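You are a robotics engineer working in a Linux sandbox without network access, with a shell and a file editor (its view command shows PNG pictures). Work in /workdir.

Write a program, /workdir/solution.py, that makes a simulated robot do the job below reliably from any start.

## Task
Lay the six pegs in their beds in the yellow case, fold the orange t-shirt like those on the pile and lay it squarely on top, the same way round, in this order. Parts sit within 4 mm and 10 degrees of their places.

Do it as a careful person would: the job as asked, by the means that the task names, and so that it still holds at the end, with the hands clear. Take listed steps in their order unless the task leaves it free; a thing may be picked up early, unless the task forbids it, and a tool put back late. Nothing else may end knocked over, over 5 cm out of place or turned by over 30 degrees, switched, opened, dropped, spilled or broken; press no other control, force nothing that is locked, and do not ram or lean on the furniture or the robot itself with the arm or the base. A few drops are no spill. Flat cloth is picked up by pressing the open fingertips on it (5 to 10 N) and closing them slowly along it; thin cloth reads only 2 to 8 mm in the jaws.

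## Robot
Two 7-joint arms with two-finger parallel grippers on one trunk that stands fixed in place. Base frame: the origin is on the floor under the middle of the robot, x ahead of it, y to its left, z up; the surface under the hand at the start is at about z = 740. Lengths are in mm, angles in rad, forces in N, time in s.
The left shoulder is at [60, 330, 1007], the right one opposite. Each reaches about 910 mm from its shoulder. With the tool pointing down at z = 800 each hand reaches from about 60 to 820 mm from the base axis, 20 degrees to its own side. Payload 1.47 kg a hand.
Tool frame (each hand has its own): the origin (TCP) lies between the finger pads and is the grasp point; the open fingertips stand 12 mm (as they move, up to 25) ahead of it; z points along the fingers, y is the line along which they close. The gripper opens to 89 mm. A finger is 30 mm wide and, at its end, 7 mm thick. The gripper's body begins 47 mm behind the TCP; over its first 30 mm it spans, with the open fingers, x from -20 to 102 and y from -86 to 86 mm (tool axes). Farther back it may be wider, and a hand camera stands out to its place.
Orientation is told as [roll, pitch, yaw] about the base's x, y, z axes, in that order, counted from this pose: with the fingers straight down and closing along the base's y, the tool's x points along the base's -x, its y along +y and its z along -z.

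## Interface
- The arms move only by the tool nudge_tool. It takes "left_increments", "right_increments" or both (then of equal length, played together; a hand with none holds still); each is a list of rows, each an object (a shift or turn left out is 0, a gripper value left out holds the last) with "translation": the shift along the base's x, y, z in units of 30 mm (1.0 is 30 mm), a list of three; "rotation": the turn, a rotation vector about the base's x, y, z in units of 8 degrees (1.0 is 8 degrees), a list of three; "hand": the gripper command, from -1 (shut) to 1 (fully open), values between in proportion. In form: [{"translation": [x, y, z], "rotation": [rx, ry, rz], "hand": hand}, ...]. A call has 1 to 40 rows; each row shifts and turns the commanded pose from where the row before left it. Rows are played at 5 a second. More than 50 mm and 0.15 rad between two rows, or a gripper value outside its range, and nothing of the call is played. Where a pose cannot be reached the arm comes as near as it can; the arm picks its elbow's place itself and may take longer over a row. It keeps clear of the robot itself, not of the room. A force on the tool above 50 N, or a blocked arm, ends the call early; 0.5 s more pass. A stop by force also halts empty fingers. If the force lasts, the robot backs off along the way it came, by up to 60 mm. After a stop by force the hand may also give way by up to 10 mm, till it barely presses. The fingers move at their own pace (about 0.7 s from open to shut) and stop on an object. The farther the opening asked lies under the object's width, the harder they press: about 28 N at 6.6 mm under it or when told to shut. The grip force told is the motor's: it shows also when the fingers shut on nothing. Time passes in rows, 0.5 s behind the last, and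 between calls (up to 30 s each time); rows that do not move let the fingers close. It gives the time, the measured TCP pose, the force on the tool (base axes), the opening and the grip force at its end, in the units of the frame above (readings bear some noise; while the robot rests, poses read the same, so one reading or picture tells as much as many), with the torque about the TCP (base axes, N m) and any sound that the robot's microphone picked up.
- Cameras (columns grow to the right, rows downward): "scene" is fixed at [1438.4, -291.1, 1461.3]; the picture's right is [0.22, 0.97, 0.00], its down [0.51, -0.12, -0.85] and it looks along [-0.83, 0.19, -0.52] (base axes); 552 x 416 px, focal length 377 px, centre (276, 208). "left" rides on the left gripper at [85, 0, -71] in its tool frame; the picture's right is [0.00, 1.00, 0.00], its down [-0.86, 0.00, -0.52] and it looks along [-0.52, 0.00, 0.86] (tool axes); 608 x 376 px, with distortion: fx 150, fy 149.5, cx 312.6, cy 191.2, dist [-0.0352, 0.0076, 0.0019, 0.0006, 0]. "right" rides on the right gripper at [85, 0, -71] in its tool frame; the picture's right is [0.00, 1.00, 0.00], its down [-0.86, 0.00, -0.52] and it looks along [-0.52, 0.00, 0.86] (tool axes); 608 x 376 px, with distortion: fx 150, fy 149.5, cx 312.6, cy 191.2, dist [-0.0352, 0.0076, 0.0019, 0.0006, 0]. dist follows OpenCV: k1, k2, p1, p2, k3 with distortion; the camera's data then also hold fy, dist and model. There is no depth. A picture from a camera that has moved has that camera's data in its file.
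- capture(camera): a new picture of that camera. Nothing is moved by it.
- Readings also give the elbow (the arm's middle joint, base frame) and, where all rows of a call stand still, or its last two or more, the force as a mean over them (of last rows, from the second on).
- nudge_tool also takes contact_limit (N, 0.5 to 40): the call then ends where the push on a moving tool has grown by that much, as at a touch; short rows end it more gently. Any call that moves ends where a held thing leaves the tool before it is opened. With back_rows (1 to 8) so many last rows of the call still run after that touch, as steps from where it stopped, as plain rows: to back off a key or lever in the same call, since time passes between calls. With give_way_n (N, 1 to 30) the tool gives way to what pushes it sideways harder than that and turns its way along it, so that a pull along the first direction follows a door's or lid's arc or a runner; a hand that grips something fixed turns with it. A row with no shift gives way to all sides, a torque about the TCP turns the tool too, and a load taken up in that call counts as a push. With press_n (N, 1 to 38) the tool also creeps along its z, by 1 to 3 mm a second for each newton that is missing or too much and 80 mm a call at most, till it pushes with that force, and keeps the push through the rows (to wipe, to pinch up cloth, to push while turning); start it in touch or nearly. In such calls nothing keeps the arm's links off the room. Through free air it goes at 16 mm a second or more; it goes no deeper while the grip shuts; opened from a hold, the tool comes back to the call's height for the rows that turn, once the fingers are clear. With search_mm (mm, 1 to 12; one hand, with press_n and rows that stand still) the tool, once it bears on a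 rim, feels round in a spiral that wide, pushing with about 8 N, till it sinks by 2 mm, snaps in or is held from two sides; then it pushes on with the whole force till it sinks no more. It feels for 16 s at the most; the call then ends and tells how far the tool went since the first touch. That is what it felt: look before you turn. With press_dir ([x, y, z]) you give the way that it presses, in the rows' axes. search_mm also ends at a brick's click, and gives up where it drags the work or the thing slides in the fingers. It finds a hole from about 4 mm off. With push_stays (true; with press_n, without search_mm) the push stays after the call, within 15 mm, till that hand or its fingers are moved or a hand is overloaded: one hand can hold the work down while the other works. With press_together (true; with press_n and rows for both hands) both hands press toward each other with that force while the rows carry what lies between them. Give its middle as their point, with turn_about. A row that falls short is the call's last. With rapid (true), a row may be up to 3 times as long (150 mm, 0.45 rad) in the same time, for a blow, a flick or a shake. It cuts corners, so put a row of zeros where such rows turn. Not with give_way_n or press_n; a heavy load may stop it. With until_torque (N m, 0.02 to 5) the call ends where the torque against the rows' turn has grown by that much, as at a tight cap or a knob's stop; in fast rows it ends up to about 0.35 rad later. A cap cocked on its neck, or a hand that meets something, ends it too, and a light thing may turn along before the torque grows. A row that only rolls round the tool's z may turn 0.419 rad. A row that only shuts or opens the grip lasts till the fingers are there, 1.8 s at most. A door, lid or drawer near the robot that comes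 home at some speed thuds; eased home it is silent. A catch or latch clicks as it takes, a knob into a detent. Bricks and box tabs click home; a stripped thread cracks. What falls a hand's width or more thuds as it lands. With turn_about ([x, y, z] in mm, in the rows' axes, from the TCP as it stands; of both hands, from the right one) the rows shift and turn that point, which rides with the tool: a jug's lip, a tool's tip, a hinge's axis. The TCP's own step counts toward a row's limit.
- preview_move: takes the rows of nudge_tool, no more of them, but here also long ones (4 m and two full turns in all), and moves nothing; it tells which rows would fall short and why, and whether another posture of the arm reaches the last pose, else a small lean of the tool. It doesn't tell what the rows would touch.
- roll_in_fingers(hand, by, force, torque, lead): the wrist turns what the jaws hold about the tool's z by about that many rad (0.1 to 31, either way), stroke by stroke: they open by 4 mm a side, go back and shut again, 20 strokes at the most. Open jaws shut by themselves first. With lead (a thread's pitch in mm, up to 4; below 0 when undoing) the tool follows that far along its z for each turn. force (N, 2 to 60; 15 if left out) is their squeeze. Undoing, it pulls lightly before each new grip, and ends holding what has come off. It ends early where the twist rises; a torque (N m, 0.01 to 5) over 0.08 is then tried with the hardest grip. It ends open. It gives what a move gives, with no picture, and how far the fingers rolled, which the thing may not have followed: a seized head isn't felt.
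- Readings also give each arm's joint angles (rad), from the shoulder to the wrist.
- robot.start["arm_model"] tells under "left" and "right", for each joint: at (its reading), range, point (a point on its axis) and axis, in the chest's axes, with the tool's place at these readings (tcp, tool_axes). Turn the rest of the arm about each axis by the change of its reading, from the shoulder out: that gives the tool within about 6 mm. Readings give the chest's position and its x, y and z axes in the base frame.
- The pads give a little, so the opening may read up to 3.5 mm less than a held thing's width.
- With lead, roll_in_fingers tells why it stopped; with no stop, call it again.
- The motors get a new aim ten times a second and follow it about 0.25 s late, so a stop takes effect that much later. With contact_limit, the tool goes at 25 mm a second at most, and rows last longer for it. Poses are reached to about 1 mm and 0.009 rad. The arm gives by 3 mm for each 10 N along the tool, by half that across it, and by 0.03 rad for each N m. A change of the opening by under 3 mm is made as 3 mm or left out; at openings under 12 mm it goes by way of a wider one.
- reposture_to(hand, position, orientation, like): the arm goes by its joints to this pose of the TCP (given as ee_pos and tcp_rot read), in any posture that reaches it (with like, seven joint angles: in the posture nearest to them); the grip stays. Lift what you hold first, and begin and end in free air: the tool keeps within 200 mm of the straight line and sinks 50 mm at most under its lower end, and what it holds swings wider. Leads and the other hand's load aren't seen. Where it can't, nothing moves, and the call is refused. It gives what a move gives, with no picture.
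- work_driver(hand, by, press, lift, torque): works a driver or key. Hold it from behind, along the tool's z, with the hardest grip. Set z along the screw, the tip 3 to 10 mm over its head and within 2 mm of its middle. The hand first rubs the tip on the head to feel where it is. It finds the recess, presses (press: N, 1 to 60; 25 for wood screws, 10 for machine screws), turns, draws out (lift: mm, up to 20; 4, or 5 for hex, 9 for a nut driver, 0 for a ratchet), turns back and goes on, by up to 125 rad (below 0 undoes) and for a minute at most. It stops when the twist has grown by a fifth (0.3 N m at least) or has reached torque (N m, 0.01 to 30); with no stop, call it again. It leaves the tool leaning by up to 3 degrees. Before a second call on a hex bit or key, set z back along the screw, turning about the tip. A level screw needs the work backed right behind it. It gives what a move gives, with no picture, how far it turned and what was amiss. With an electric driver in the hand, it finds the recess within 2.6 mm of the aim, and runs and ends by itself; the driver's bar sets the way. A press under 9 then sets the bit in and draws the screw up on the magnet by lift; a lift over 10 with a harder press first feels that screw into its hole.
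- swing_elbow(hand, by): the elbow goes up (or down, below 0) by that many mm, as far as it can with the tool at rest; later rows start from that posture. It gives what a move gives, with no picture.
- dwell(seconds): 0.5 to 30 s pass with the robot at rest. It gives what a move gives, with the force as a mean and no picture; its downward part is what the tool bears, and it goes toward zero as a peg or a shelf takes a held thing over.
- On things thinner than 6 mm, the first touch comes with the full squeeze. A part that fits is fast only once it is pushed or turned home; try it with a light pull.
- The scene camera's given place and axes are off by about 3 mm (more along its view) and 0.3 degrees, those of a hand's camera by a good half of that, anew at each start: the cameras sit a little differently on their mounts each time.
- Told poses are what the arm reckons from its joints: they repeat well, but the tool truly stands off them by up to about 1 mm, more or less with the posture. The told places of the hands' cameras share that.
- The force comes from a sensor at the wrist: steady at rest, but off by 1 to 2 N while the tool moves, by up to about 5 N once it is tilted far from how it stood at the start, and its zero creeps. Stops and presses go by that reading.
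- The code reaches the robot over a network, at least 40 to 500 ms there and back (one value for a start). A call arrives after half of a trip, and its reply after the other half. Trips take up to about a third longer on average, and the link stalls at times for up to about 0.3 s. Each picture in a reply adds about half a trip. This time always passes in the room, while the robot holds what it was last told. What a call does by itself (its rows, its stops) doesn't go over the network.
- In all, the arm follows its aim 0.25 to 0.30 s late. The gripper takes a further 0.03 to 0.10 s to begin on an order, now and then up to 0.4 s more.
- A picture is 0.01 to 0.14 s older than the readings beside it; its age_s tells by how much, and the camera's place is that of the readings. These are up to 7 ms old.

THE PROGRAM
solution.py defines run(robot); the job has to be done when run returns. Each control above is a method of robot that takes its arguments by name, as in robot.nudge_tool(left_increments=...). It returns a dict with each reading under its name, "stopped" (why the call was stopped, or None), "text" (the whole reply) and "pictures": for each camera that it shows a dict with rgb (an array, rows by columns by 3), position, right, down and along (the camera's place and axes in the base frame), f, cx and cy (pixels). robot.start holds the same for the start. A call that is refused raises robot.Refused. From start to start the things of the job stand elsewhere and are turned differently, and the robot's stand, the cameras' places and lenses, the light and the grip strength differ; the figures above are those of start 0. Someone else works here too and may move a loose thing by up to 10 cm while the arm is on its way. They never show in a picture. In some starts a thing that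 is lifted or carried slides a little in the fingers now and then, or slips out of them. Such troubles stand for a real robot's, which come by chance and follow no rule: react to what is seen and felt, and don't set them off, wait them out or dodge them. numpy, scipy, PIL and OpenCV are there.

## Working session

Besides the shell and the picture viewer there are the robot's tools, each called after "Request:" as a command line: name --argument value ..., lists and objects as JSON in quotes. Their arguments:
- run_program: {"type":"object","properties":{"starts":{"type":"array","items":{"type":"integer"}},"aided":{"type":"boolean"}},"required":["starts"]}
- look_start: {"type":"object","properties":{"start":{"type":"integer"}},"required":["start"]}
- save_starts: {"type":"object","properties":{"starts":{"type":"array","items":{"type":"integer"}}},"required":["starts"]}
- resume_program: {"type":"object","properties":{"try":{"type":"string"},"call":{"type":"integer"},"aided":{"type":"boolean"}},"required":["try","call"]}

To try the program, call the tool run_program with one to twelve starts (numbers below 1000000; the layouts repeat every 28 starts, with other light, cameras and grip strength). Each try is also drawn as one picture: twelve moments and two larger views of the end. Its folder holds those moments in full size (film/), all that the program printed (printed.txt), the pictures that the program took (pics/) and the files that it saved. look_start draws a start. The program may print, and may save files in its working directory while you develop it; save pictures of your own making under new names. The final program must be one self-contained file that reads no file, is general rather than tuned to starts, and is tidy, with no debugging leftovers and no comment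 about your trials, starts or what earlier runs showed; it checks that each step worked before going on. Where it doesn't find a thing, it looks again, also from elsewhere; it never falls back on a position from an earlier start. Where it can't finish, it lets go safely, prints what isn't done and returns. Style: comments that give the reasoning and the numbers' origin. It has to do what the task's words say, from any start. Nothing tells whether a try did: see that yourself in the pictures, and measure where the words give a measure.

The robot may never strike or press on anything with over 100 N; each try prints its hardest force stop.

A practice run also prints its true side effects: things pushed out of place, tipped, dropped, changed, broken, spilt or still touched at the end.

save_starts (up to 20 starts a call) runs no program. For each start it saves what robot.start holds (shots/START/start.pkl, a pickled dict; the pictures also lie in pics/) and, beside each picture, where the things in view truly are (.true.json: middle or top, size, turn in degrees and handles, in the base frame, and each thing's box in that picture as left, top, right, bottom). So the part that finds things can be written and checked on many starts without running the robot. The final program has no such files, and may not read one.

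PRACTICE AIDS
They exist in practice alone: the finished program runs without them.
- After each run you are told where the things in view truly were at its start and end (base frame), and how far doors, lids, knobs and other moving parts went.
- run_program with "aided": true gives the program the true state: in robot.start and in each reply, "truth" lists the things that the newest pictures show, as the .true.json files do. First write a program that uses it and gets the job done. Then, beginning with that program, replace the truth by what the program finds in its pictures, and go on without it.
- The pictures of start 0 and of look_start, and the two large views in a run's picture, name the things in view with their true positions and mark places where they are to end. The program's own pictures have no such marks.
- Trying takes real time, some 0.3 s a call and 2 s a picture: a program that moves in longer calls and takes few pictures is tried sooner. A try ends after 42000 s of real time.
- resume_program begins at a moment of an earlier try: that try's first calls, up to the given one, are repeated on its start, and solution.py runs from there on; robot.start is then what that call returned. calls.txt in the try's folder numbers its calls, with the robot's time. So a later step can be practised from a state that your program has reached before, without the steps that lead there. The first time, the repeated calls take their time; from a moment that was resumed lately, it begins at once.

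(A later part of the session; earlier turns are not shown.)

View /workdir/tmp/m1.png

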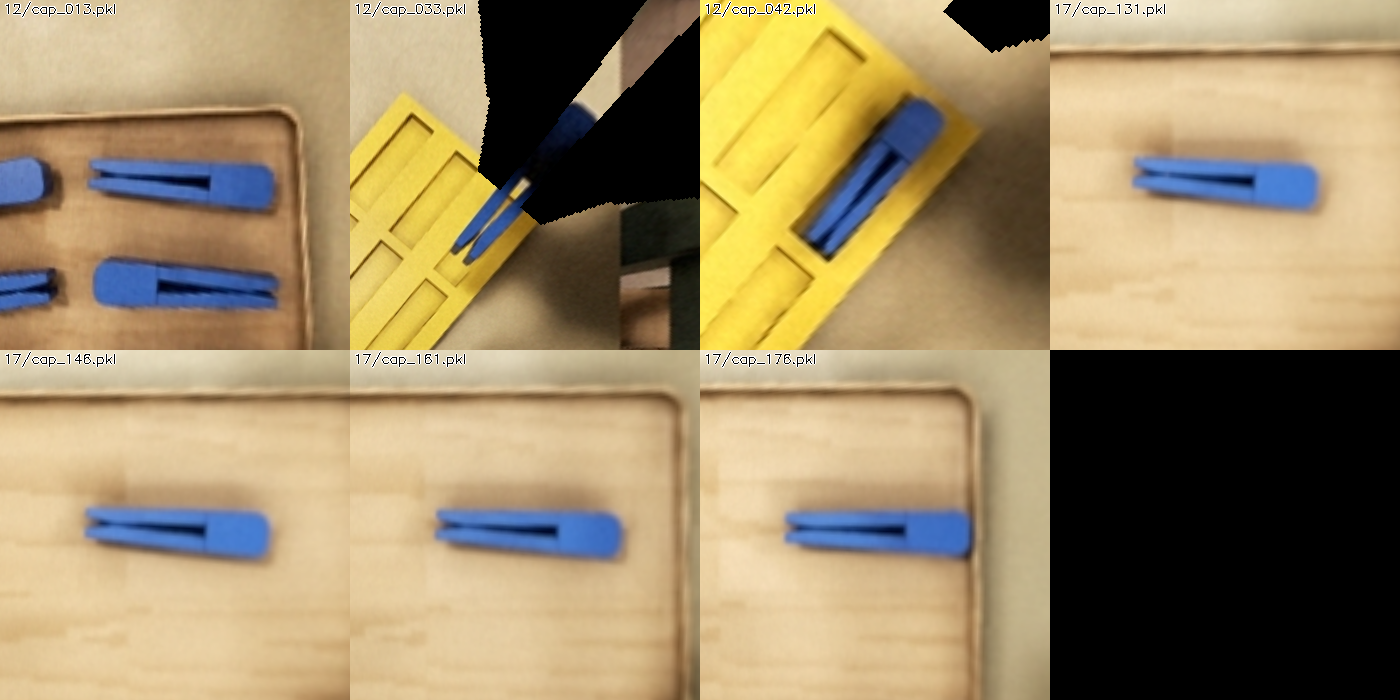

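```bash
cd /workdir; cp -r dev/src dev/src_pegs_ok; cat dev/base.py | cut -c1-220
```

```text
import numpy as np, cv2, time, pickle, os
from scipy.spatial.transform import Rotation as Rot

R_DOWN = np.diag([-1.0, 1.0, -1.0])
def rot_of(rpy): return Rot.from_euler('xyz', rpy).as_matrix() @ R_DOWN
def rpy_of(R): return Rot.from_matrix(R @ R_DOWN.T).as_euler('xyz')
def down(yaw=0.0, pitch=0.0, roll=0.0): return rot_of(np.radians([roll, pitch, yaw]))
def V(*a): return np.array(a, float)

def log(*a):
    with open('log.txt','a') as f: print(*a,file=f)
def fm(v): return None if v is None else np.round(np.asarray(v,float)).astype(int).tolist()
def tip(w): return float(np.interp(w,[0,20,35,50,70,89],[25,25.3,24.7,23,18.5,12.5]))
def frame(z,x):
    z=np.asarray(z,float);z=z/np.linalg.norm(z);x=np.asarray(x,float);x=x-z*(x@z);x/=np.linalg.norm(x)
    return np.column_stack([x,np.cross(z,x),z])
class Bot:
    def __init__(s, robot):
        s.robot = robot; s.last = robot.start; s.n = 0; s.shirt=None; s.things={}; s.note(robot.start); s.t0=time.time()
        s.grip = {h: robot.start[h+'_grip_width'] for h in ('left','right')}
    def pos(s, h): return np.array(s.last[h+'_ee_pos'], float)
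    def rot(s, h): return rot_of(s.last[h+'_tcp_rot'])
    def force(s,h): return np.array(s.last[h+'_contact_force'], float)
    def width(s,h): return s.last[h+'_grip_width']
    def rows(s, h, way, n):
        p, R = s.pos(h), s.rot(h); out=[]
        for (q, Q, w), k in zip(way, n):
            q = p if q is None else np.asarray(q,float); Q = R if Q is None else Q
            d=(q-p)/k/30; r=Rot.from_matrix(Q@R.T).as_rotvec()/k/np.radians(8)
            for i in range(k):
                row={'translation':d.tolist(),'rotation':r.tolist()}
                if w is not None: row['hand']=float(np.clip(w/44.5-1,-1,1))
                out.append(row)
            p,R=q,Q
        return out
    def counts(s,h,way,step,turn):
        p, R = s.pos(h), s.rot(h); n=[]
        for q,Q,w in way:
            q = p if q is None else np.asarray(q,float); Q = R if Q is None else Q
            n.append(max(1,int(np.ceil(max(np.linalg.norm(q-p)/step, Rot.from_matrix(Q@R.T).magnitude()/turn)))))
            p,R=q,Q
        return n
    def path(s, ways, step=45, turn=0.14, **kw):
        n=np.max([s.counts(h,w,step,turn) for h,w in ways.items()],0)
        rows={h:s.rows(h,w,n) for h,w in ways.items()}
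        N=int(n.sum())
        for i in range(0,N,40):
            s.call('nudge_tool',**{h+'_increments':r[i:i+40] for h,r in rows.items()},**kw)
            if s.last['stopped']: break
        return s.last
    def move(s,h,p=None,R=None,w=None,**kw): return s.path({h:[(p,R,w)]},**kw)
    def call(s,name,**kw):
        t=time.time()
        r=getattr(s.robot,name)(**kw); s.n+=1
        if 'left_ee_pos' in r: s.last=r
        if name!='capture':
            log(f"#{s.n} {name[:5]} t={r.get('time_s')} real={time.time()-t:.0f} L={fm(r.get('left_ee_pos'))} {r.get('left_grip_width')} {r.get('left_gripper_force')} {fm(r.get('left_contact_force'))} R={fm(r.get('right_
        s.note(r)
        return r
    def note(s,r):
        for t in r.get('truth',[]):
            if t['name'].startswith('orange'): s.shirt=t
            s.things[t['name']]=t
    def look(s,c,name=None):
        r=s.call('capture',camera=c); pic=r['pictures'][c]
        t=s.shirt
        log(f"#{s.n} cap {c}",*([fm(t['own_corners']),fm(t['neck']),t['lies_open'],t['top_z']] if t else []))
        return pic
def yaw_way(p0,p1,y0,y1,w=None,pitch=0):
    k=max(1,int(np.ceil(abs(y1-y0)/90)))
    return [(p0+(p1-p0)*i/k,down(y0+(y1-y0)*i/k),w) for i in range(1,k+1)]
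def still(b,h,n,w0=None,w1=None,**kw):
    rows=[{'translation':[0,0,0]} for i in range(n)]
    if w1 is not None:
        for r,w in zip(rows,np.linspace(w0,w1,n+1)[1:]): r['hand']=float(np.clip(w/44.5-1,-1,1))
    return b.call('nudge_tool',**{h+'_increments':rows},**kw)

def variant(robot,starts):
    P={0:406.4,1:460.6,2:450.5,3:420.6,4:473.7,5:444.1,6:384.8,7:365.0,8:428.0,9:451.0,10:389.0,11:385.6,12:404.8,13:449.7,14:387.2,15:398.2,16:374.2,17:443.4,18:376.6,19:381.5,20:443.5,21:422.4,22:381.4,23:436.0,24:362.
    return int(np.argmin([abs(P[s]-robot.start['right_ee_pos'][0]) for s in starts]))
def pinch(b,h,xy,yaw,z0=740,w=40,n=4):
    b.move(h,V(xy[0],xy[1],z0+tip(w)+6),down(yaw),w=w)
    still(b,h,2,press_n=6)
    still(b,h,n,w,0,press_n=6)
SH={'left':V(60,330,1007),'right':V(60,-330,1007)}
def lean(h,p,yaw,least=0):
    """tool down at yaw, leaned outward till the wrist is in reach"""
    p=np.asarray(p,float); u=p-SH[h]; u[2]=0; u/=np.linalg.norm(u); ax=np.cross([0,0,-1.0],u)
    for a in range(least,80,2):
        T=Rot.from_rotvec(ax*np.radians(a)).as_matrix()
        wrist=p+T@(V(0,0,247)-76*u)
        if np.linalg.norm(wrist-SH[h])<625: break
    return T@down(yaw)
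def go(b,h,pts,yaw,w=None,least=0,**kw):
    return b.path({h:[(np.asarray(p,float),lean(h,p,yaw,least),w) for p in pts]},**kw)
def turn(b,h,p,y0,y1,w=None):
    k=max(1,int(np.ceil(abs(y1-y0)/60))); p0=b.pos(h); p=np.asarray(p,float)
    return b.path({h:[(p0+(p-p0)*i/k,lean(h,p0+(p-p0)*i/k,y0+(y1-y0)*i/k),w) for i in range(1,k+1)]})
def pinch(b,h,xy,yaw,z0=740,w=40,R=None):
    t=V(xy[0],xy[1],z0)
    R=lean(h,t+[0,0,25],yaw) if R is None else R
    p=t-R[:,2]*tip(w)+[0,0,abs(R[2,0])*15+abs(R[2,1])*(w/2+7)]
    b.path({h:[(p+[0,0,60],R,w),(p+[0,0,20],R,w),(p+[0,0,7],R,w)]})
    rows=[{'translation':[0,0,0]}]*3+[{'hand':-1}]
    b.call('nudge_tool',**{h+'_increments':rows},press_n=6)
def cam_ray(pic,uv):
    uv=np.asarray(uv,float).reshape(-1,1,2)
    K=np.array([[pic['f'],0,pic['cx']],[0,pic.get('fy',pic['f']),pic['cy']],[0,0,1]])
    n=cv2.undistortPoints(uv,K,np.asarray(pic.get('dist',np.zeros(5)),float)).reshape(-1,2)
    return n[:,:1]*pic['right']+n[:,1:]*pic['down']+pic['along']
def project(pic,P):
    d=np.asarray(P,float)-pic['position']
    z=d@np.asarray(pic['along']); z=np.where(z<1,1e-3,z)
    x=d@np.asarray(pic['right'])/z; y=d@np.asarray(pic['down'])/z
    k1,k2,p1,p2,k3=pic.get('dist',np.zeros(5)); r2=x*x+y*y; g=1+r2*(k1+r2*(k2+r2*k3))
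    return np.stack([pic['cx']+pic['f']*(x*g+2*p1*x*y+p2*(r2+2*x*x)),pic['cy']+pic.get('fy',pic['f'])*(y*g+p1*(r2+2*y*y)+2*p2*x*y)],-1)
def top_view(pic,x0,x1,y0,y1,z,res=1.0):
    X,Y=np.meshgrid(np.arange(x0,x1,res),np.arange(y0,y1,res),indexing='ij')
    uv=project(pic,np.stack([X,Y,np.full_like(X,z)],-1)).clip(-50,2000).astype(np.float32)
    return cv2.remap(pic['rgb'],uv[...,0],uv[...,1],cv2.INTER_CUBIC)
def save_top(b,pic,yc,name):
    im=top_view(pic,230,900,yc-350,yc+350,745)[...,::-1].copy()
    if b.shirt:
        for k,c in enumerate(b.shirt['own_corners']+[b.shirt['neck']]):
            cv2.circle(im,(int(c[1]-yc+350),int(c[0]-230)),4,(255,255,0),1); cv2.putText(im,'HhSsN'[k],(int(c[1]-yc+355),int(c[0]-230)),0,0.5,(255,0,0),1)
    cv2.imwrite(f'top_{b.n:03d}_{name}.png',im)
SIDE={'left':1,'right':-1}
def inward(h,tilt,az=0):
    """tool pointing to the other hand's side, tilt degrees off straight down, camera outside/below"""
    s=SIDE[h]; t=np.radians(tilt)
    return Rot.from_euler('z',az,degrees=True).as_matrix()@frame([0,-s*np.sin(t),-np.cos(t)],[0,s*np.cos(t),-np.sin(t)])
def two(b,pts,half,tilt=0,w=None,**kw):
    return b.path({h:[(V(p[0],p[1]+SIDE[h]*half,p[2]),lean2(h,V(p[0],p[1]+SIDE[h]*half,p[2]),inward(h,tilt)),w) for p in pts] for h in SIDE},**kw)
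def lean2(h,p,R):
    p=np.asarray(p,float); u=p-SH[h]; u[2]=0; u/=np.linalg.norm(u); ax=np.cross([0,0,-1.0],u)
    for a in range(0,80,2):
        T=Rot.from_rotvec(ax*np.radians(a)).as_matrix()@R
        z=T[:,2]; f=p-247*z-SH[h]; e=f-z*(f@z); e/=np.linalg.norm(e)
        if np.linalg.norm(f-76*e)<625: break
    return T
def overhead(b,h,yc,name='a',z=1020):
    b.move(h,V(560,yc+SIDE[h]*10,z),lean2(h,V(560,yc,z),Rot.from_euler('x',SIDE[h]*15,degrees=True).as_matrix()@inward(h,0)),w=89)
    pic=b.look(h); save_top(b,pic,yc,name); return pic
def pinch2(b,targets,w=36,z0=740,force=6):
    ways={}
    for h,(xy,R) in targets.items():
        t=V(xy[0],xy[1],z0); R=lean2(h,t+[0,0,25],R)
        p=t-R[:,2]*tip(w)+[0,0,abs(R[2,0])*15+abs(R[2,1])*(w/2+7)]
        ways[h]=[(p+[0,0,60],R,w),(p+[0,0,18],R,w),(p+[0,0,6],R,w)]
    b.path(ways)
    rows=[{'translation':[0,0,0]}]*3+[{'hand':-1}]
    b.call('nudge_tool',**{h+'_increments':rows for h in targets},press_n=force)
def axis_rot(a,deg): return Rot.from_rotvec(np.asarray(a,float)/np.linalg.norm(a)*np.radians(deg)).as_matrix()
def unit(v): v=np.asarray(v,float); return v/np.linalg.norm(v)
def shirt_frame(b):
    C=np.array(b.shirt['own_corners']); C[:,2]=740
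    o=(C[0]+C[1])/2; u=unit(C[0]-C[1]); 
    if u[1]<0: u=-u
    v=np.cross([0,0,1],u)
    if v@(np.array(b.shirt['centre'])-o)<0: v=-v
    return o,u,v
def park(b,yc,skip=None):
    b.path({h:[(b.pos(h)+[0,0,70],None,None),(V(450,yc+SIDE[h]*250,1000),down(-180+SIDE[h]*45),None)] for h in SIDE})
def overhead(b,h,yc,name='a',z=1030):
    b.move(h,V(550,yc+SIDE[h]*10,z),lean2(h,V(550,yc,z),Rot.from_euler('x',SIDE[h]*10,degrees=True).as_matrix()@inward(h,0)),w=89)
    pic=b.look(h); save_top(b,pic,yc,name); return pic
def side_fold(b,o,u,v,s,yc,half=88):
    far,near=('left','right') if s>0 else ('right','left')
    if v[0]>0: far,near=near,far
    R=down(-180+np.degrees(np.arctan2(u[1],u[0]))-90)
    pts={far:(135,22),near:(175,275)}
    b.path({h:[(o+u*s*a+v*c+[0,0,160],lean2(h,o+u*s*a+v*c+[0,0,160],R),36)] for h,(a,c) in pts.items()})
    pinch2(b,{h:(o+u*s*a+v*c,R) for h,(a,c) in pts.items()})
    b.look(far); b.look(near)
    ways={}
    for h,(a,c) in pts.items():
        r=a-half; ways[h]=[]
        for t in (30,60,90,120,150,180):
            T=axis_rot(np.cross(u*s,[0,0,1]),(t-90)*0+30*max(0,t-90)/90)@R
            q=o+u*s*(half+(r-4*t/180)*np.cos(np.radians(t)))+v*c+[0,0,r*0.7*np.sin(np.radians(t))+3+12*t/180]
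            p=q-T[:,2]*25
            ways[h].append((p,lean2(h,p,T),None))
    b.path(ways,step=25)
    b.look(far); b.look(near)
    b.path({h:[(b.pos(h)+[0,0,2],None,30),(b.pos(h)+[0,0,4],None,30),(b.pos(h)+[0,0,6],None,30),(b.pos(h)-u*s*25+[0,0,30],None,30)] for h in SIDE})
    park(b,yc); overhead(b,'left',yc); b.move('left',V(450,yc+250,1000),down(-135))

def release(b,hs,away,w=24):
    b.path({h:[(b.pos(h)+[0,0,2],None,w),(b.pos(h)+[0,0,4],None,w),(b.pos(h)+[0,0,6],None,w),(b.pos(h)+away+[0,0,30],None,w),(b.pos(h)+away+[0,0,70],None,w)] for h in hs})
def arc(h,start,end,R0,R1,rise,n=6,drop=14):
    out=[];rv=Rot.from_matrix(R1@R0.T).as_rotvec()
    for t in np.linspace(0,1,n+1)[1:]:
        T=Rot.from_rotvec(rv*t).as_matrix()@R0
        q=start+(end-start)*(1-np.cos(np.pi*t))/2+[0,0,rise*np.sin(np.pi*t)+drop*t+2]
        T=lean2(h,q+[0,0,25],T)
        out.append((q-T[:,2]*25,T,None))
    return out
def peek(b,yc,name='a'):
    b.path({'left':[(V(500,yc+10,1000),lean2('left',V(500,yc,1000),axis_rot([1,0,0],10)@inward('left',0)),89)],'right':[(V(450,yc-280,1000),down(-225),36)]})
    save_top(b,b.look('left'),yc,name)

def at(h,q,R): 
    Q=lean2(h,q+[0,0,25],R); return (q-Q[:,2]*25,Q,None)
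def push(b,x,y0,y1,yaw):
    R=down(yaw); s=np.sign(y1-y0)
    b.path({'right':[(V(x,y0-s*24,900),lean2('right',V(x,y0-s*24,900),R),89),(V(x,y0-s*24,790),R,89),(V(x,y0-s*24,760),R,89)]})
    b.move('right',V(x,y0-s*24,748),step=5,contact_limit=3)
    z=b.pos('right')[2]+2.0
    b.path({'right':[(V(x,y0-s*24,z),R,89),(V(x,y0-s*14,z),R,89),(V(x,y0-s*4,z),R,89),(V(x,y1-s*15,z),R,89)]},step=20)
    b.path({'right':[(V(x,y1-s*25,z),R,89),(V(x,y1-s*30,900),R,89)]})
```

```bash
cd /workdir; for f in e6 e7 e8 e9 e12; do echo "#### $f"; cat dev/$f.py | cut -c1-240; done
```

```text
#### e6
def run(robot):
    b=Bot(robot); yc=-40
    turn(b,'right',(450,-100,1340),-90,-270)
    b.move('left',V(450,150,960),inward('left',75))
    b.call('dwell',seconds=0.5)
    b.look('left')
    C=np.array(b.shirt['own_corners']); c=C[3]+[0,0,12]
    R=inward('left',75)
    b.path({'left':[(c-R[:,2]*90,R,70),(c-R[:,2]*10,R,70)]})
    b.look('left')
    still(b,'left',1,0,0)
    b.look('left')
    b.path({'left':[(V(450,100,1050),inward('left',50),None),(V(450,yc+175,1150),inward('left',30),None)],'right':[(V(450,-150,1250),inward('right',0),None),(V(450,yc-175,1150),inward('right',30),None)]})
    b.look('scene');b.look('left')
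    two(b,[(720,yc,1130),(720,yc,1050),(420,yc,790)],180,30)
    b.look('scene')
    b.path({h:[(None,None,50)] for h in SIDE})
    b.path({h:[(b.pos(h)+[0,SIDE[h]*30,60],None,None),(V(450,yc+SIDE[h]*300,1000),inward(h,0),None)] for h in SIDE})
    overhead(b,'left',yc);b.look('scene')
#### e7
def run(robot):
    b=Bot(robot); yc=-40
    b.look('scene')
    o,u,v=shirt_frame(b)
    b.path({h:[(V(550,yc+SIDE[h]*200,950),inward(h,0),36)] for h in SIDE})
    pinch2(b,{h:(o+u*SIDE[h]*122+v*8,inward(h,0)) for h in SIDE})
    b.look('left')
    two(b,[(600,yc,950),(420,yc,1200)],122)
    b.look('scene')
    two(b,[(350,yc,1190),(350,yc,1130),(720,yc,785)],122)
    b.path({h:[(b.pos(h)+[0,0,2],None,30),(b.pos(h)+[0,0,4],None,30),(b.pos(h)+[0,0,6],None,30),(b.pos(h)+[25,0,30],None,30)] for h in SIDE})
    park(b,yc); overhead(b,'left',yc); b.move('left',V(450,yc+250,1000),down(-135))
    o,u,v=shirt_frame(b)
    side_fold(b,o,u,v,1,yc)
    side_fold(b,o,u,v,-1,yc)
#### e8
def release(b,hs,away,w=24):
    b.path({h:[(b.pos(h)+[0,0,2],None,w),(b.pos(h)+[0,0,4],None,w),(b.pos(h)+[0,0,6],None,w),(b.pos(h)+away+[0,0,30],None,w),(b.pos(h)+away+[0,0,70],None,w)] for h in hs})
def arc(h,start,end,R0,R1,rise,n=6,drop=14):
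    out=[];rv=Rot.from_matrix(R1@R0.T).as_rotvec()
    for t in np.linspace(0,1,n+1)[1:]:
        T=Rot.from_rotvec(rv*t).as_matrix()@R0
        q=start+(end-start)*(1-np.cos(np.pi*t))/2+[0,0,rise*np.sin(np.pi*t)+drop*t+2]
        T=lean2(h,q+[0,0,25],T)
        out.append((q-T[:,2]*25,T,None))
    return out
def peek(b,yc,name='a'):
    b.path({'left':[(V(500,yc+10,1000),lean2('left',V(500,yc,1000),axis_rot([1,0,0],10)@inward('left',0)),89)],'right':[(V(450,yc-280,1000),down(-225),36)]})
    save_top(b,b.look('left'),yc,name)
def run(robot):
    b=Bot(robot); yc=-42
    o=V(743,-40,740);u=unit([0.012,1,0]);v=np.cross([0,0,1],u)
    P=lambda a,c,z=0:o+u*a+v*c+[0,0,z]
    half=88
    for s,edge in ((1,172),(-1,188)):
        far,near=('left','right') if s>0 else ('right','left')
        R={far:down(-180),near:inward(near,15)}
        pts={far:(136,22),near:(edge-20,285)}
        b.path({h:[(P(SIDE[h]*150,pts[h][1],220),down(-180+SIDE[h]*45),36),(P(s*a,c,130),lean2(h,P(s*a,c,130),R[h]),36)] for h,(a,c) in pts.items()})
        pinch2(b,{h:(P(s*a,c),R[h]) for h,(a,c) in pts.items()})
        b.path({h:arc(h,P(s*a,c),P(s*(2*half-a+6),c),R[h],axis_rot([1,0,0],s*25)@R[h] if h==far else inward(h,30),0.7*(a-half)) for h,(a,c) in pts.items()},step=25)
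        release(b,SIDE,-u*s*15)
        peek(b,yc)
    R={h:inward(h,15) for h in SIDE}
    b.path({h:[(P(SIDE[h]*62,8,130),lean2(h,P(SIDE[h]*62,8,130),R[h]),36)] for h in SIDE})
    pinch2(b,{h:(P(SIDE[h]*62,6),R[h]) for h in SIDE})
    b.path({h:arc(h,P(SIDE[h]*62,6),P(SIDE[h]*62,362),R[h],axis_rot([0,1,0],-30)@R[h],130,n=8,drop=18) for h in SIDE},step=30)
    release(b,SIDE,v*15)
    peek(b,yc)
    b.path({'left':[(V(450,yc+300,1000),None,None)],'right':[(P(0,360,150),down(-270),50)]})
    pinch2(b,{'right':(P(0,358),down(-270))},w=50)
    b.look('right')
    b.path({'right':[(P(0,330,110),None,None),(P(0,220,270),None,None)]})
    b.look('scene')
    pile=V(695,-417,787)
    turn(b,'right',pile+[60,0,270],-270,-90)
    b.look('scene')
    R=axis_rot([0,1,0],-30)@down(-90)
    b.path({'right':[(q-lean2('right',q,R)[:,2]*25,lean2('right',q,R),None) for q in (pile+[95,0,215],pile+[85,0,180],pile+[20,0,125],pile+[-45,0,65],pile+[-75,0,20])]},step=25)
    b.look('scene')
    release(b,['right'],V(-20,0,0),w=30)
    b.move('right',V(660,-417,950),lean2('right',V(660,-417,950),down(-180)),w=89)
    save_top(b,b.look('right'),-417,'p');b.look('scene')
#### e9
def release(b,hs,away,w=24):
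    b.path({h:[(b.pos(h)+[0,0,2],None,w),(b.pos(h)+[0,0,4],None,w),(b.pos(h)+[0,0,6],None,w),(b.pos(h)+away+[0,0,30],None,w),(b.pos(h)+away+[0,0,70],None,w)] for h in hs})
def arc(h,start,end,R0,R1,rise,n=6,drop=14):
    out=[];rv=Rot.from_matrix(R1@R0.T).as_rotvec()
    for t in np.linspace(0,1,n+1)[1:]:
        T=Rot.from_rotvec(rv*t).as_matrix()@R0
        q=start+(end-start)*(1-np.cos(np.pi*t))/2+[0,0,rise*np.sin(np.pi*t)+drop*t+2]
        T=lean2(h,q+[0,0,25],T)
        out.append((q-T[:,2]*25,T,None))
    return out
def peek(b,yc,name='a'):
    b.path({'left':[(V(500,yc+10,1000),lean2('left',V(500,yc,1000),axis_rot([1,0,0],10)@inward('left',0)),89)],'right':[(V(450,yc-280,1000),down(-225),36)]})
    save_top(b,b.look('left'),yc,name)
def run(robot):
    b=Bot(robot); yc=-42
    o=V(743,-48,740);v=unit([-371,-9,0]);u=np.cross(v,[0,0,1])
    P=lambda a,c,z=0:o+u*a+v*c+[0,0,z]
    log(fm(b.shirt['own_corners']),fm(b.shirt['neck']),u)
    half=88
    for s,edge in ((1,186),(-1,172)):
        far,near=('left','right') if s>0 else ('right','left')
        R={far:down(-180),near:inward(near,15)}
        pts={far:(136,22),near:(edge-16,285)}
        ex={far:4,near:22}
        b.path({h:[(P(SIDE[h]*150,pts[h][1]+40,200),lean2(h,P(SIDE[h]*150,pts[h][1]+40,200),down(-180+SIDE[h]*45)),36),(P(s*a,c,130),lean2(h,P(s*a,c,130),R[h]),36)] for h,(a,c) in pts.items()})
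        pinch2(b,{h:(P(s*a,c),R[h]) for h,(a,c) in pts.items()})
        b.path({h:arc(h,P(s*a,c),P(s*(2*(half+ex[h])-a),c),R[h],axis_rot([1,0,0],s*25)@R[h] if h==far else inward(h,30),0.7*(a-half-ex[h])+5) for h,(a,c) in pts.items()},step=25)
        release(b,SIDE,-u*s*15)
        peek(b,yc)
    R={h:inward(h,15) for h in SIDE}
    b.path({h:[(P(SIDE[h]*66,8,130),lean2(h,P(SIDE[h]*66,8,130),R[h]),36)] for h in SIDE})
    pinch2(b,{h:(P(SIDE[h]*66,6),R[h]) for h in SIDE})
    b.path({h:arc(h,P(SIDE[h]*66,6),P(SIDE[h]*66,352),R[h],axis_rot([0,1,0],-15)@R[h],130,n=8,drop=18) for h in SIDE},step=30)
    release(b,SIDE,v*15)
    peek(b,yc)
    b.path({'left':[(V(450,yc+300,900),inward('left',45),None)],'right':[(P(0,360,150),down(-270),70)]})
    pinch2(b,{'right':(P(0,345),down(-270))},w=70)
    b.look('left')
    b.path({'right':[(P(0,325,110),None,None),(P(0,220,270),None,None)]})
    b.look('scene');b.look('left')
    pile=V(695,-417,787)
    turn(b,'right',pile+[60,0,270],-270,-90)
    b.look('scene')
    R=axis_rot([0,1,0],-20)@down(-90)
    b.path({'right':[(q-lean2('right',q,R)[:,2]*25,lean2('right',q,R),None) for q in (pile+[105,0,215],pile+[90,0,170],pile+[20,0,125],pile+[-40,0,65],pile+[-62,0,22])]},step=25)
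    b.look('scene')
    release(b,['right'],V(-20,0,0),w=30)
    b.move('right',V(660,-417,950),lean2('right',V(660,-417,950),down(-180)),w=89)
    save_top(b,b.look('right'),-417,'p');b.look('scene')
#### e12
def at(h,q,R): 
    Q=lean2(h,q+[0,0,25],R); return (q-Q[:,2]*25,Q,None)
def push(b,x,y0,y1,yaw):
    R=down(yaw); s=np.sign(y1-y0)
    b.path({'right':[(V(x,y0-s*24,900),lean2('right',V(x,y0-s*24,900),R),89),(V(x,y0-s*24,790),R,89),(V(x,y0-s*24,760),R,89)]})
    b.move('right',V(x,y0-s*24,748),step=5,contact_limit=3)
    z=b.pos('right')[2]+2.0
    b.path({'right':[(V(x,y0-s*24,z),R,89),(V(x,y0-s*14,z),R,89),(V(x,y0-s*4,z),R,89),(V(x,y1-s*15,z),R,89)]},step=20)
    b.path({'right':[(V(x,y1-s*25,z),R,89),(V(x,y1-s*30,900),R,89)]})
def run(robot):
    b=Bot(robot); yc=-42
    b.path({'left':[(V(450,250,1000),None,None)],'right':[(V(600,-450,1000),down(-270),89)]})
    push(b,680,-525,-235,-270)
    b.move('right',V(660,-130,950),lean2('right',V(660,-130,950),down(-180)),w=89)
    save_top(b,b.look('right'),-130,'p')
    for k,t in b.things.items(): log(t)
    c=V(452,-66,740)
    T={'left':c+[0,72,0],'right':c+[0,-72,0]}
    R={'left':axis_rot([1,0,0],-25)@down(-180),'right':axis_rot([1,0,0],25)@down(-180)}
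    b.path({'right':[(T['right']+[0,-50,190],R['right'],50)]})
    b.path({h:[(T[h]+[0,SIDE[h]*50,130],R[h],50)] for h in SIDE})
    pinch2(b,{h:(T[h],R[h]) for h in SIDE},w=50)
    b.path({h:[at(h,T[h]+[0,SIDE[h]*3,60],R[h]),at(h,T[h]+[0,SIDE[h]*3,130],R[h])] for h in SIDE},step=25)
    b.look('scene');b.look('left')
    pile=V(695,-127,787)
    b.path({h:[at(h,pile+[-20,SIDE[h]*75,85],R[h]),at(h,pile+[-15,SIDE[h]*75,50],R[h]),at(h,pile+[0,SIDE[h]*75,10],R[h])] for h in SIDE},step=25)
    b.look('scene')
    b.path({h:[(b.pos(h)+[0,0,2],None,30),(b.pos(h)+[0,0,4],None,30),(b.pos(h)+[0,0,6],None,30),(b.pos(h)+[0,SIDE[h]*25,25],None,30),(b.pos(h)+[-30,SIDE[h]*40,90],None,30)] for h in SIDE})
    b.move('left',V(450,250,1000),down(-180))
    b.move('right',V(660,-130,950),lean2('right',V(660,-130,950),down(-180)),w=89)
    save_top(b,b.look('right'),-130,'p');b.look('scene')
```

```bash
cd /workdir; ls; ls dev dev/src; wc -l dev/src/*.py; cat dev/build.sh; cat dev/overlay.py; cat dev/lib.py; cat dev/x_pegs.py
```

```text
__pycache__
dev
log.txt
pics
runs
shots
solution.py
start0
tmp
dev:
base.py
build.sh
crops.py
e1.py
e10.py
e11.py
e12.py
e13.py
e2.py
e3.py
e4.py
e5.py
e6.py
e7.py
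e8.py
e9.py
lib.py
mk.sh
montage.py
overlay.py
picio.py
showcap.py
src
src_pegs_ok
x_pegs.py

dev/src:
10_rig.py
20_see.py
30_pegs.py
  163 dev/src/10_rig.py
  175 dev/src/20_see.py
  265 dev/src/30_pegs.py
  603 total
#!/bin/sh
# build.sh EXPERIMENT: core + logging overlay + experiment
cd /workdir; cat dev/src/*.py dev/overlay.py "$1" > solution.py; python3 -m py_compile solution.py

# ===== development overlay: logging only =====
import time as _time, sys as _sys
def log(*a):
    with open('log.txt','a') as f: print(*a,file=f)
def fm(v,d=0): return None if v is None else (np.round(np.asarray(v,float),d).tolist() if d else np.round(np.asarray(v,float)).astype(int).tolist())
LAST={}; THINGS={}; NOW=[]; CALL=[0]
class Spy:
    def __init__(s,robot):
        s.r=robot; s.start=robot.start; s.Refused=robot.Refused; s.note(robot.start)
    def note(s,r):
        LAST.update({k:v for k,v in r.items() if 'grip_width' in k})
        if r.get('truth') is not None and r.get('pictures'):
            NOW[:]=r['truth']
        for t in r.get('truth',[]): THINGS[t['name']]=t
    def __getattr__(s,name):
        def call(**kw):
            t=_time.time(); r=getattr(s.r,name)(**kw); CALL[0]+=1; s.note(r)
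            f=_sys._getframe(1); who=[]
            while f and len(who)<2:
                if f.f_code.co_name not in ('play','move','go','grip','look','touch_down','wrapped','<listcomp>','<dictcomp>'): who.append(f.f_code.co_name)
                f=f.f_back
            if name=='capture':
                import pickle
                sh=THINGS.get('orange t-shirt')
                pickle.dump((dict(r['pictures'][kw['camera']],opening=r.get(kw['camera']+'_grip_width',LAST.get(kw['camera']+'_grip_width'))),list(NOW),who),open(f'cap_{CALL[0]:03d}.pkl','wb'))
                log(f"#{CALL[0]} cap {kw['camera']} {who[0]}",*([fm(sh['own_corners']),fm(sh['neck']),sh['lies_open']] if sh and 'peg' not in ''.join(who) else []))
            else:
                hs=[h for h in SIDE if h+'_increments' in kw] or list(SIDE)
                log(f"#{CALL[0]} {who[0]} t={r['time_s']} r={_time.time()-t:.0f}",*[f"{h[0].upper()}={fm(r[h+'_ee_pos'],1 if 'peg' in ''.join(who) else 0)} w{r[h+'_grip_width']} g{r[h+'_gripper_force']:.0f} {fm(r[h+'_contact_force'])}" for h in hs],(r.get('stopped') or '').replace('the force on the tool changed by as much as was asked','TOUCH').replace('stopped in ','').split('; the commanded')[0][:110],*['!!'+l[:190] for l in r['text'].split('\n') if 'reach' in l or 'sound' in l or 'sank' in l])
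            return r
        return call
def spy_on(*names):
    for n in names:
        def make(f,n):
            def wrapped(*a,**k):
                r=f(*a,**k)
                def show(x):
                    if isinstance(x,(tuple,list)): return [show(y) for y in x]
                    if isinstance(x,np.ndarray): return fm(x,1) if x.size<20 else x.shape
                    if isinstance(x,(float,np.floating)): return round(float(x),3)
                    return x
                log('   ',n,show(r)); return r
            return wrapped
        globals()[n]=make(globals()[n],n)
_print=print
def print(*a,**k):
    _print(*a,**k)
    if 'file' not in k: log('>>>',*a)
import sys,pickle,glob,json,numpy as np,cv2
exec(''.join(open(f).read() for f in sorted(glob.glob('/workdir/dev/src/*.py'))))
def cap(f):
    p,t,w=pickle.load(open(f,'rb')); return Picture(p,p.get('opening',{'pick_peg':33,'seat_peg':18.4,'is_seated':30}.get(w[0],89)) if 'dist' in p else None),t,w
def shot(n,cam):
    s=pickle.load(open(f'/workdir/shots/{n}/start.pkl','rb'))
    t=json.load(open(glob.glob(f'/workdir/shots/{n}/pics/*{cam}.true.json')[0]))
    return Picture(s['pictures'][cam],None if cam=='scene' else 89),t,s
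def sheet(ims,cols,out):
    h=max(i.shape[0] for i in ims); w=max(i.shape[1] for i in ims)
    ims=[np.pad(i,((0,h-i.shape[0]),(0,w-i.shape[1]),(0,0))) for i in ims]
    while len(ims)%cols: ims.append(ims[0]*0)
    cv2.imwrite(out,np.vstack([np.hstack(ims[i:i+cols]) for i in range(0,len(ims),cols)])[:,:,::-1])
def top(pic,g,z): return np.ascontiguousarray(np.nan_to_num(g.view(pic,pic.rgb,z)).astype(np.uint8))
def poly(im,g,P,col,closed=True):
    cv2.polylines(im,[np.round((np.asarray(P)[:,1::-1]-g.low[::-1])/g.pitch*8).astype(np.int32)],closed,col,1,cv2.LINE_AA,3)
def dot(im,g,p,col,r=3):
    cv2.circle(im,tuple(int(v) for v in np.round((np.asarray(p)[1::-1]-g.low[::-1])/g.pitch)),r,col,-1)
def label(im,s): cv2.putText(im,str(s),(3,13),0,0.45,(255,255,255),2); cv2.putText(im,str(s),(3,13),0,0.45,(0,0,0),1)
def fm(v,d=0): return None if v is None else (np.round(np.asarray(v,float),d).tolist() if d else np.round(np.asarray(v,float)).astype(int).tolist())
def things(n):
    out={}
    for f in glob.glob(f'/workdir/shots/{n}/pics/*.true.json'):
        t=json.load(open(f))
        if isinstance(t,dict): t=t.get('things',t)
        for x in t: out[(x['name'],tuple(x['centre']))]=x
    return list(out.values())
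spy_on('locate_case','locate_pegs','inspect_case','pick_peg','feel_for_bed')
def run(robot):
    rig=Rig(Spy(robot))
    rig.move({'left':[(vec(500,270,1050),tool(-270),None)],'right':[(vec(480,-330,1080),tool(-180),None)]})
    try: lay_pegs(rig)
    except Setback as s: print('Not done:',s)
    log('mount',fm(rig.mount['left'],1))
    rig.go('left',vec(450,330,1050),tool(-180))
    for p,y in (((560,-430,1050),-180),((620,-480,1000),-180),((520,-330,1050),-270),((520,-130,1050),-270)):
        rig.go('right',vec(p),tool(y)); rig.look('right')
    rig.look('scene')
```

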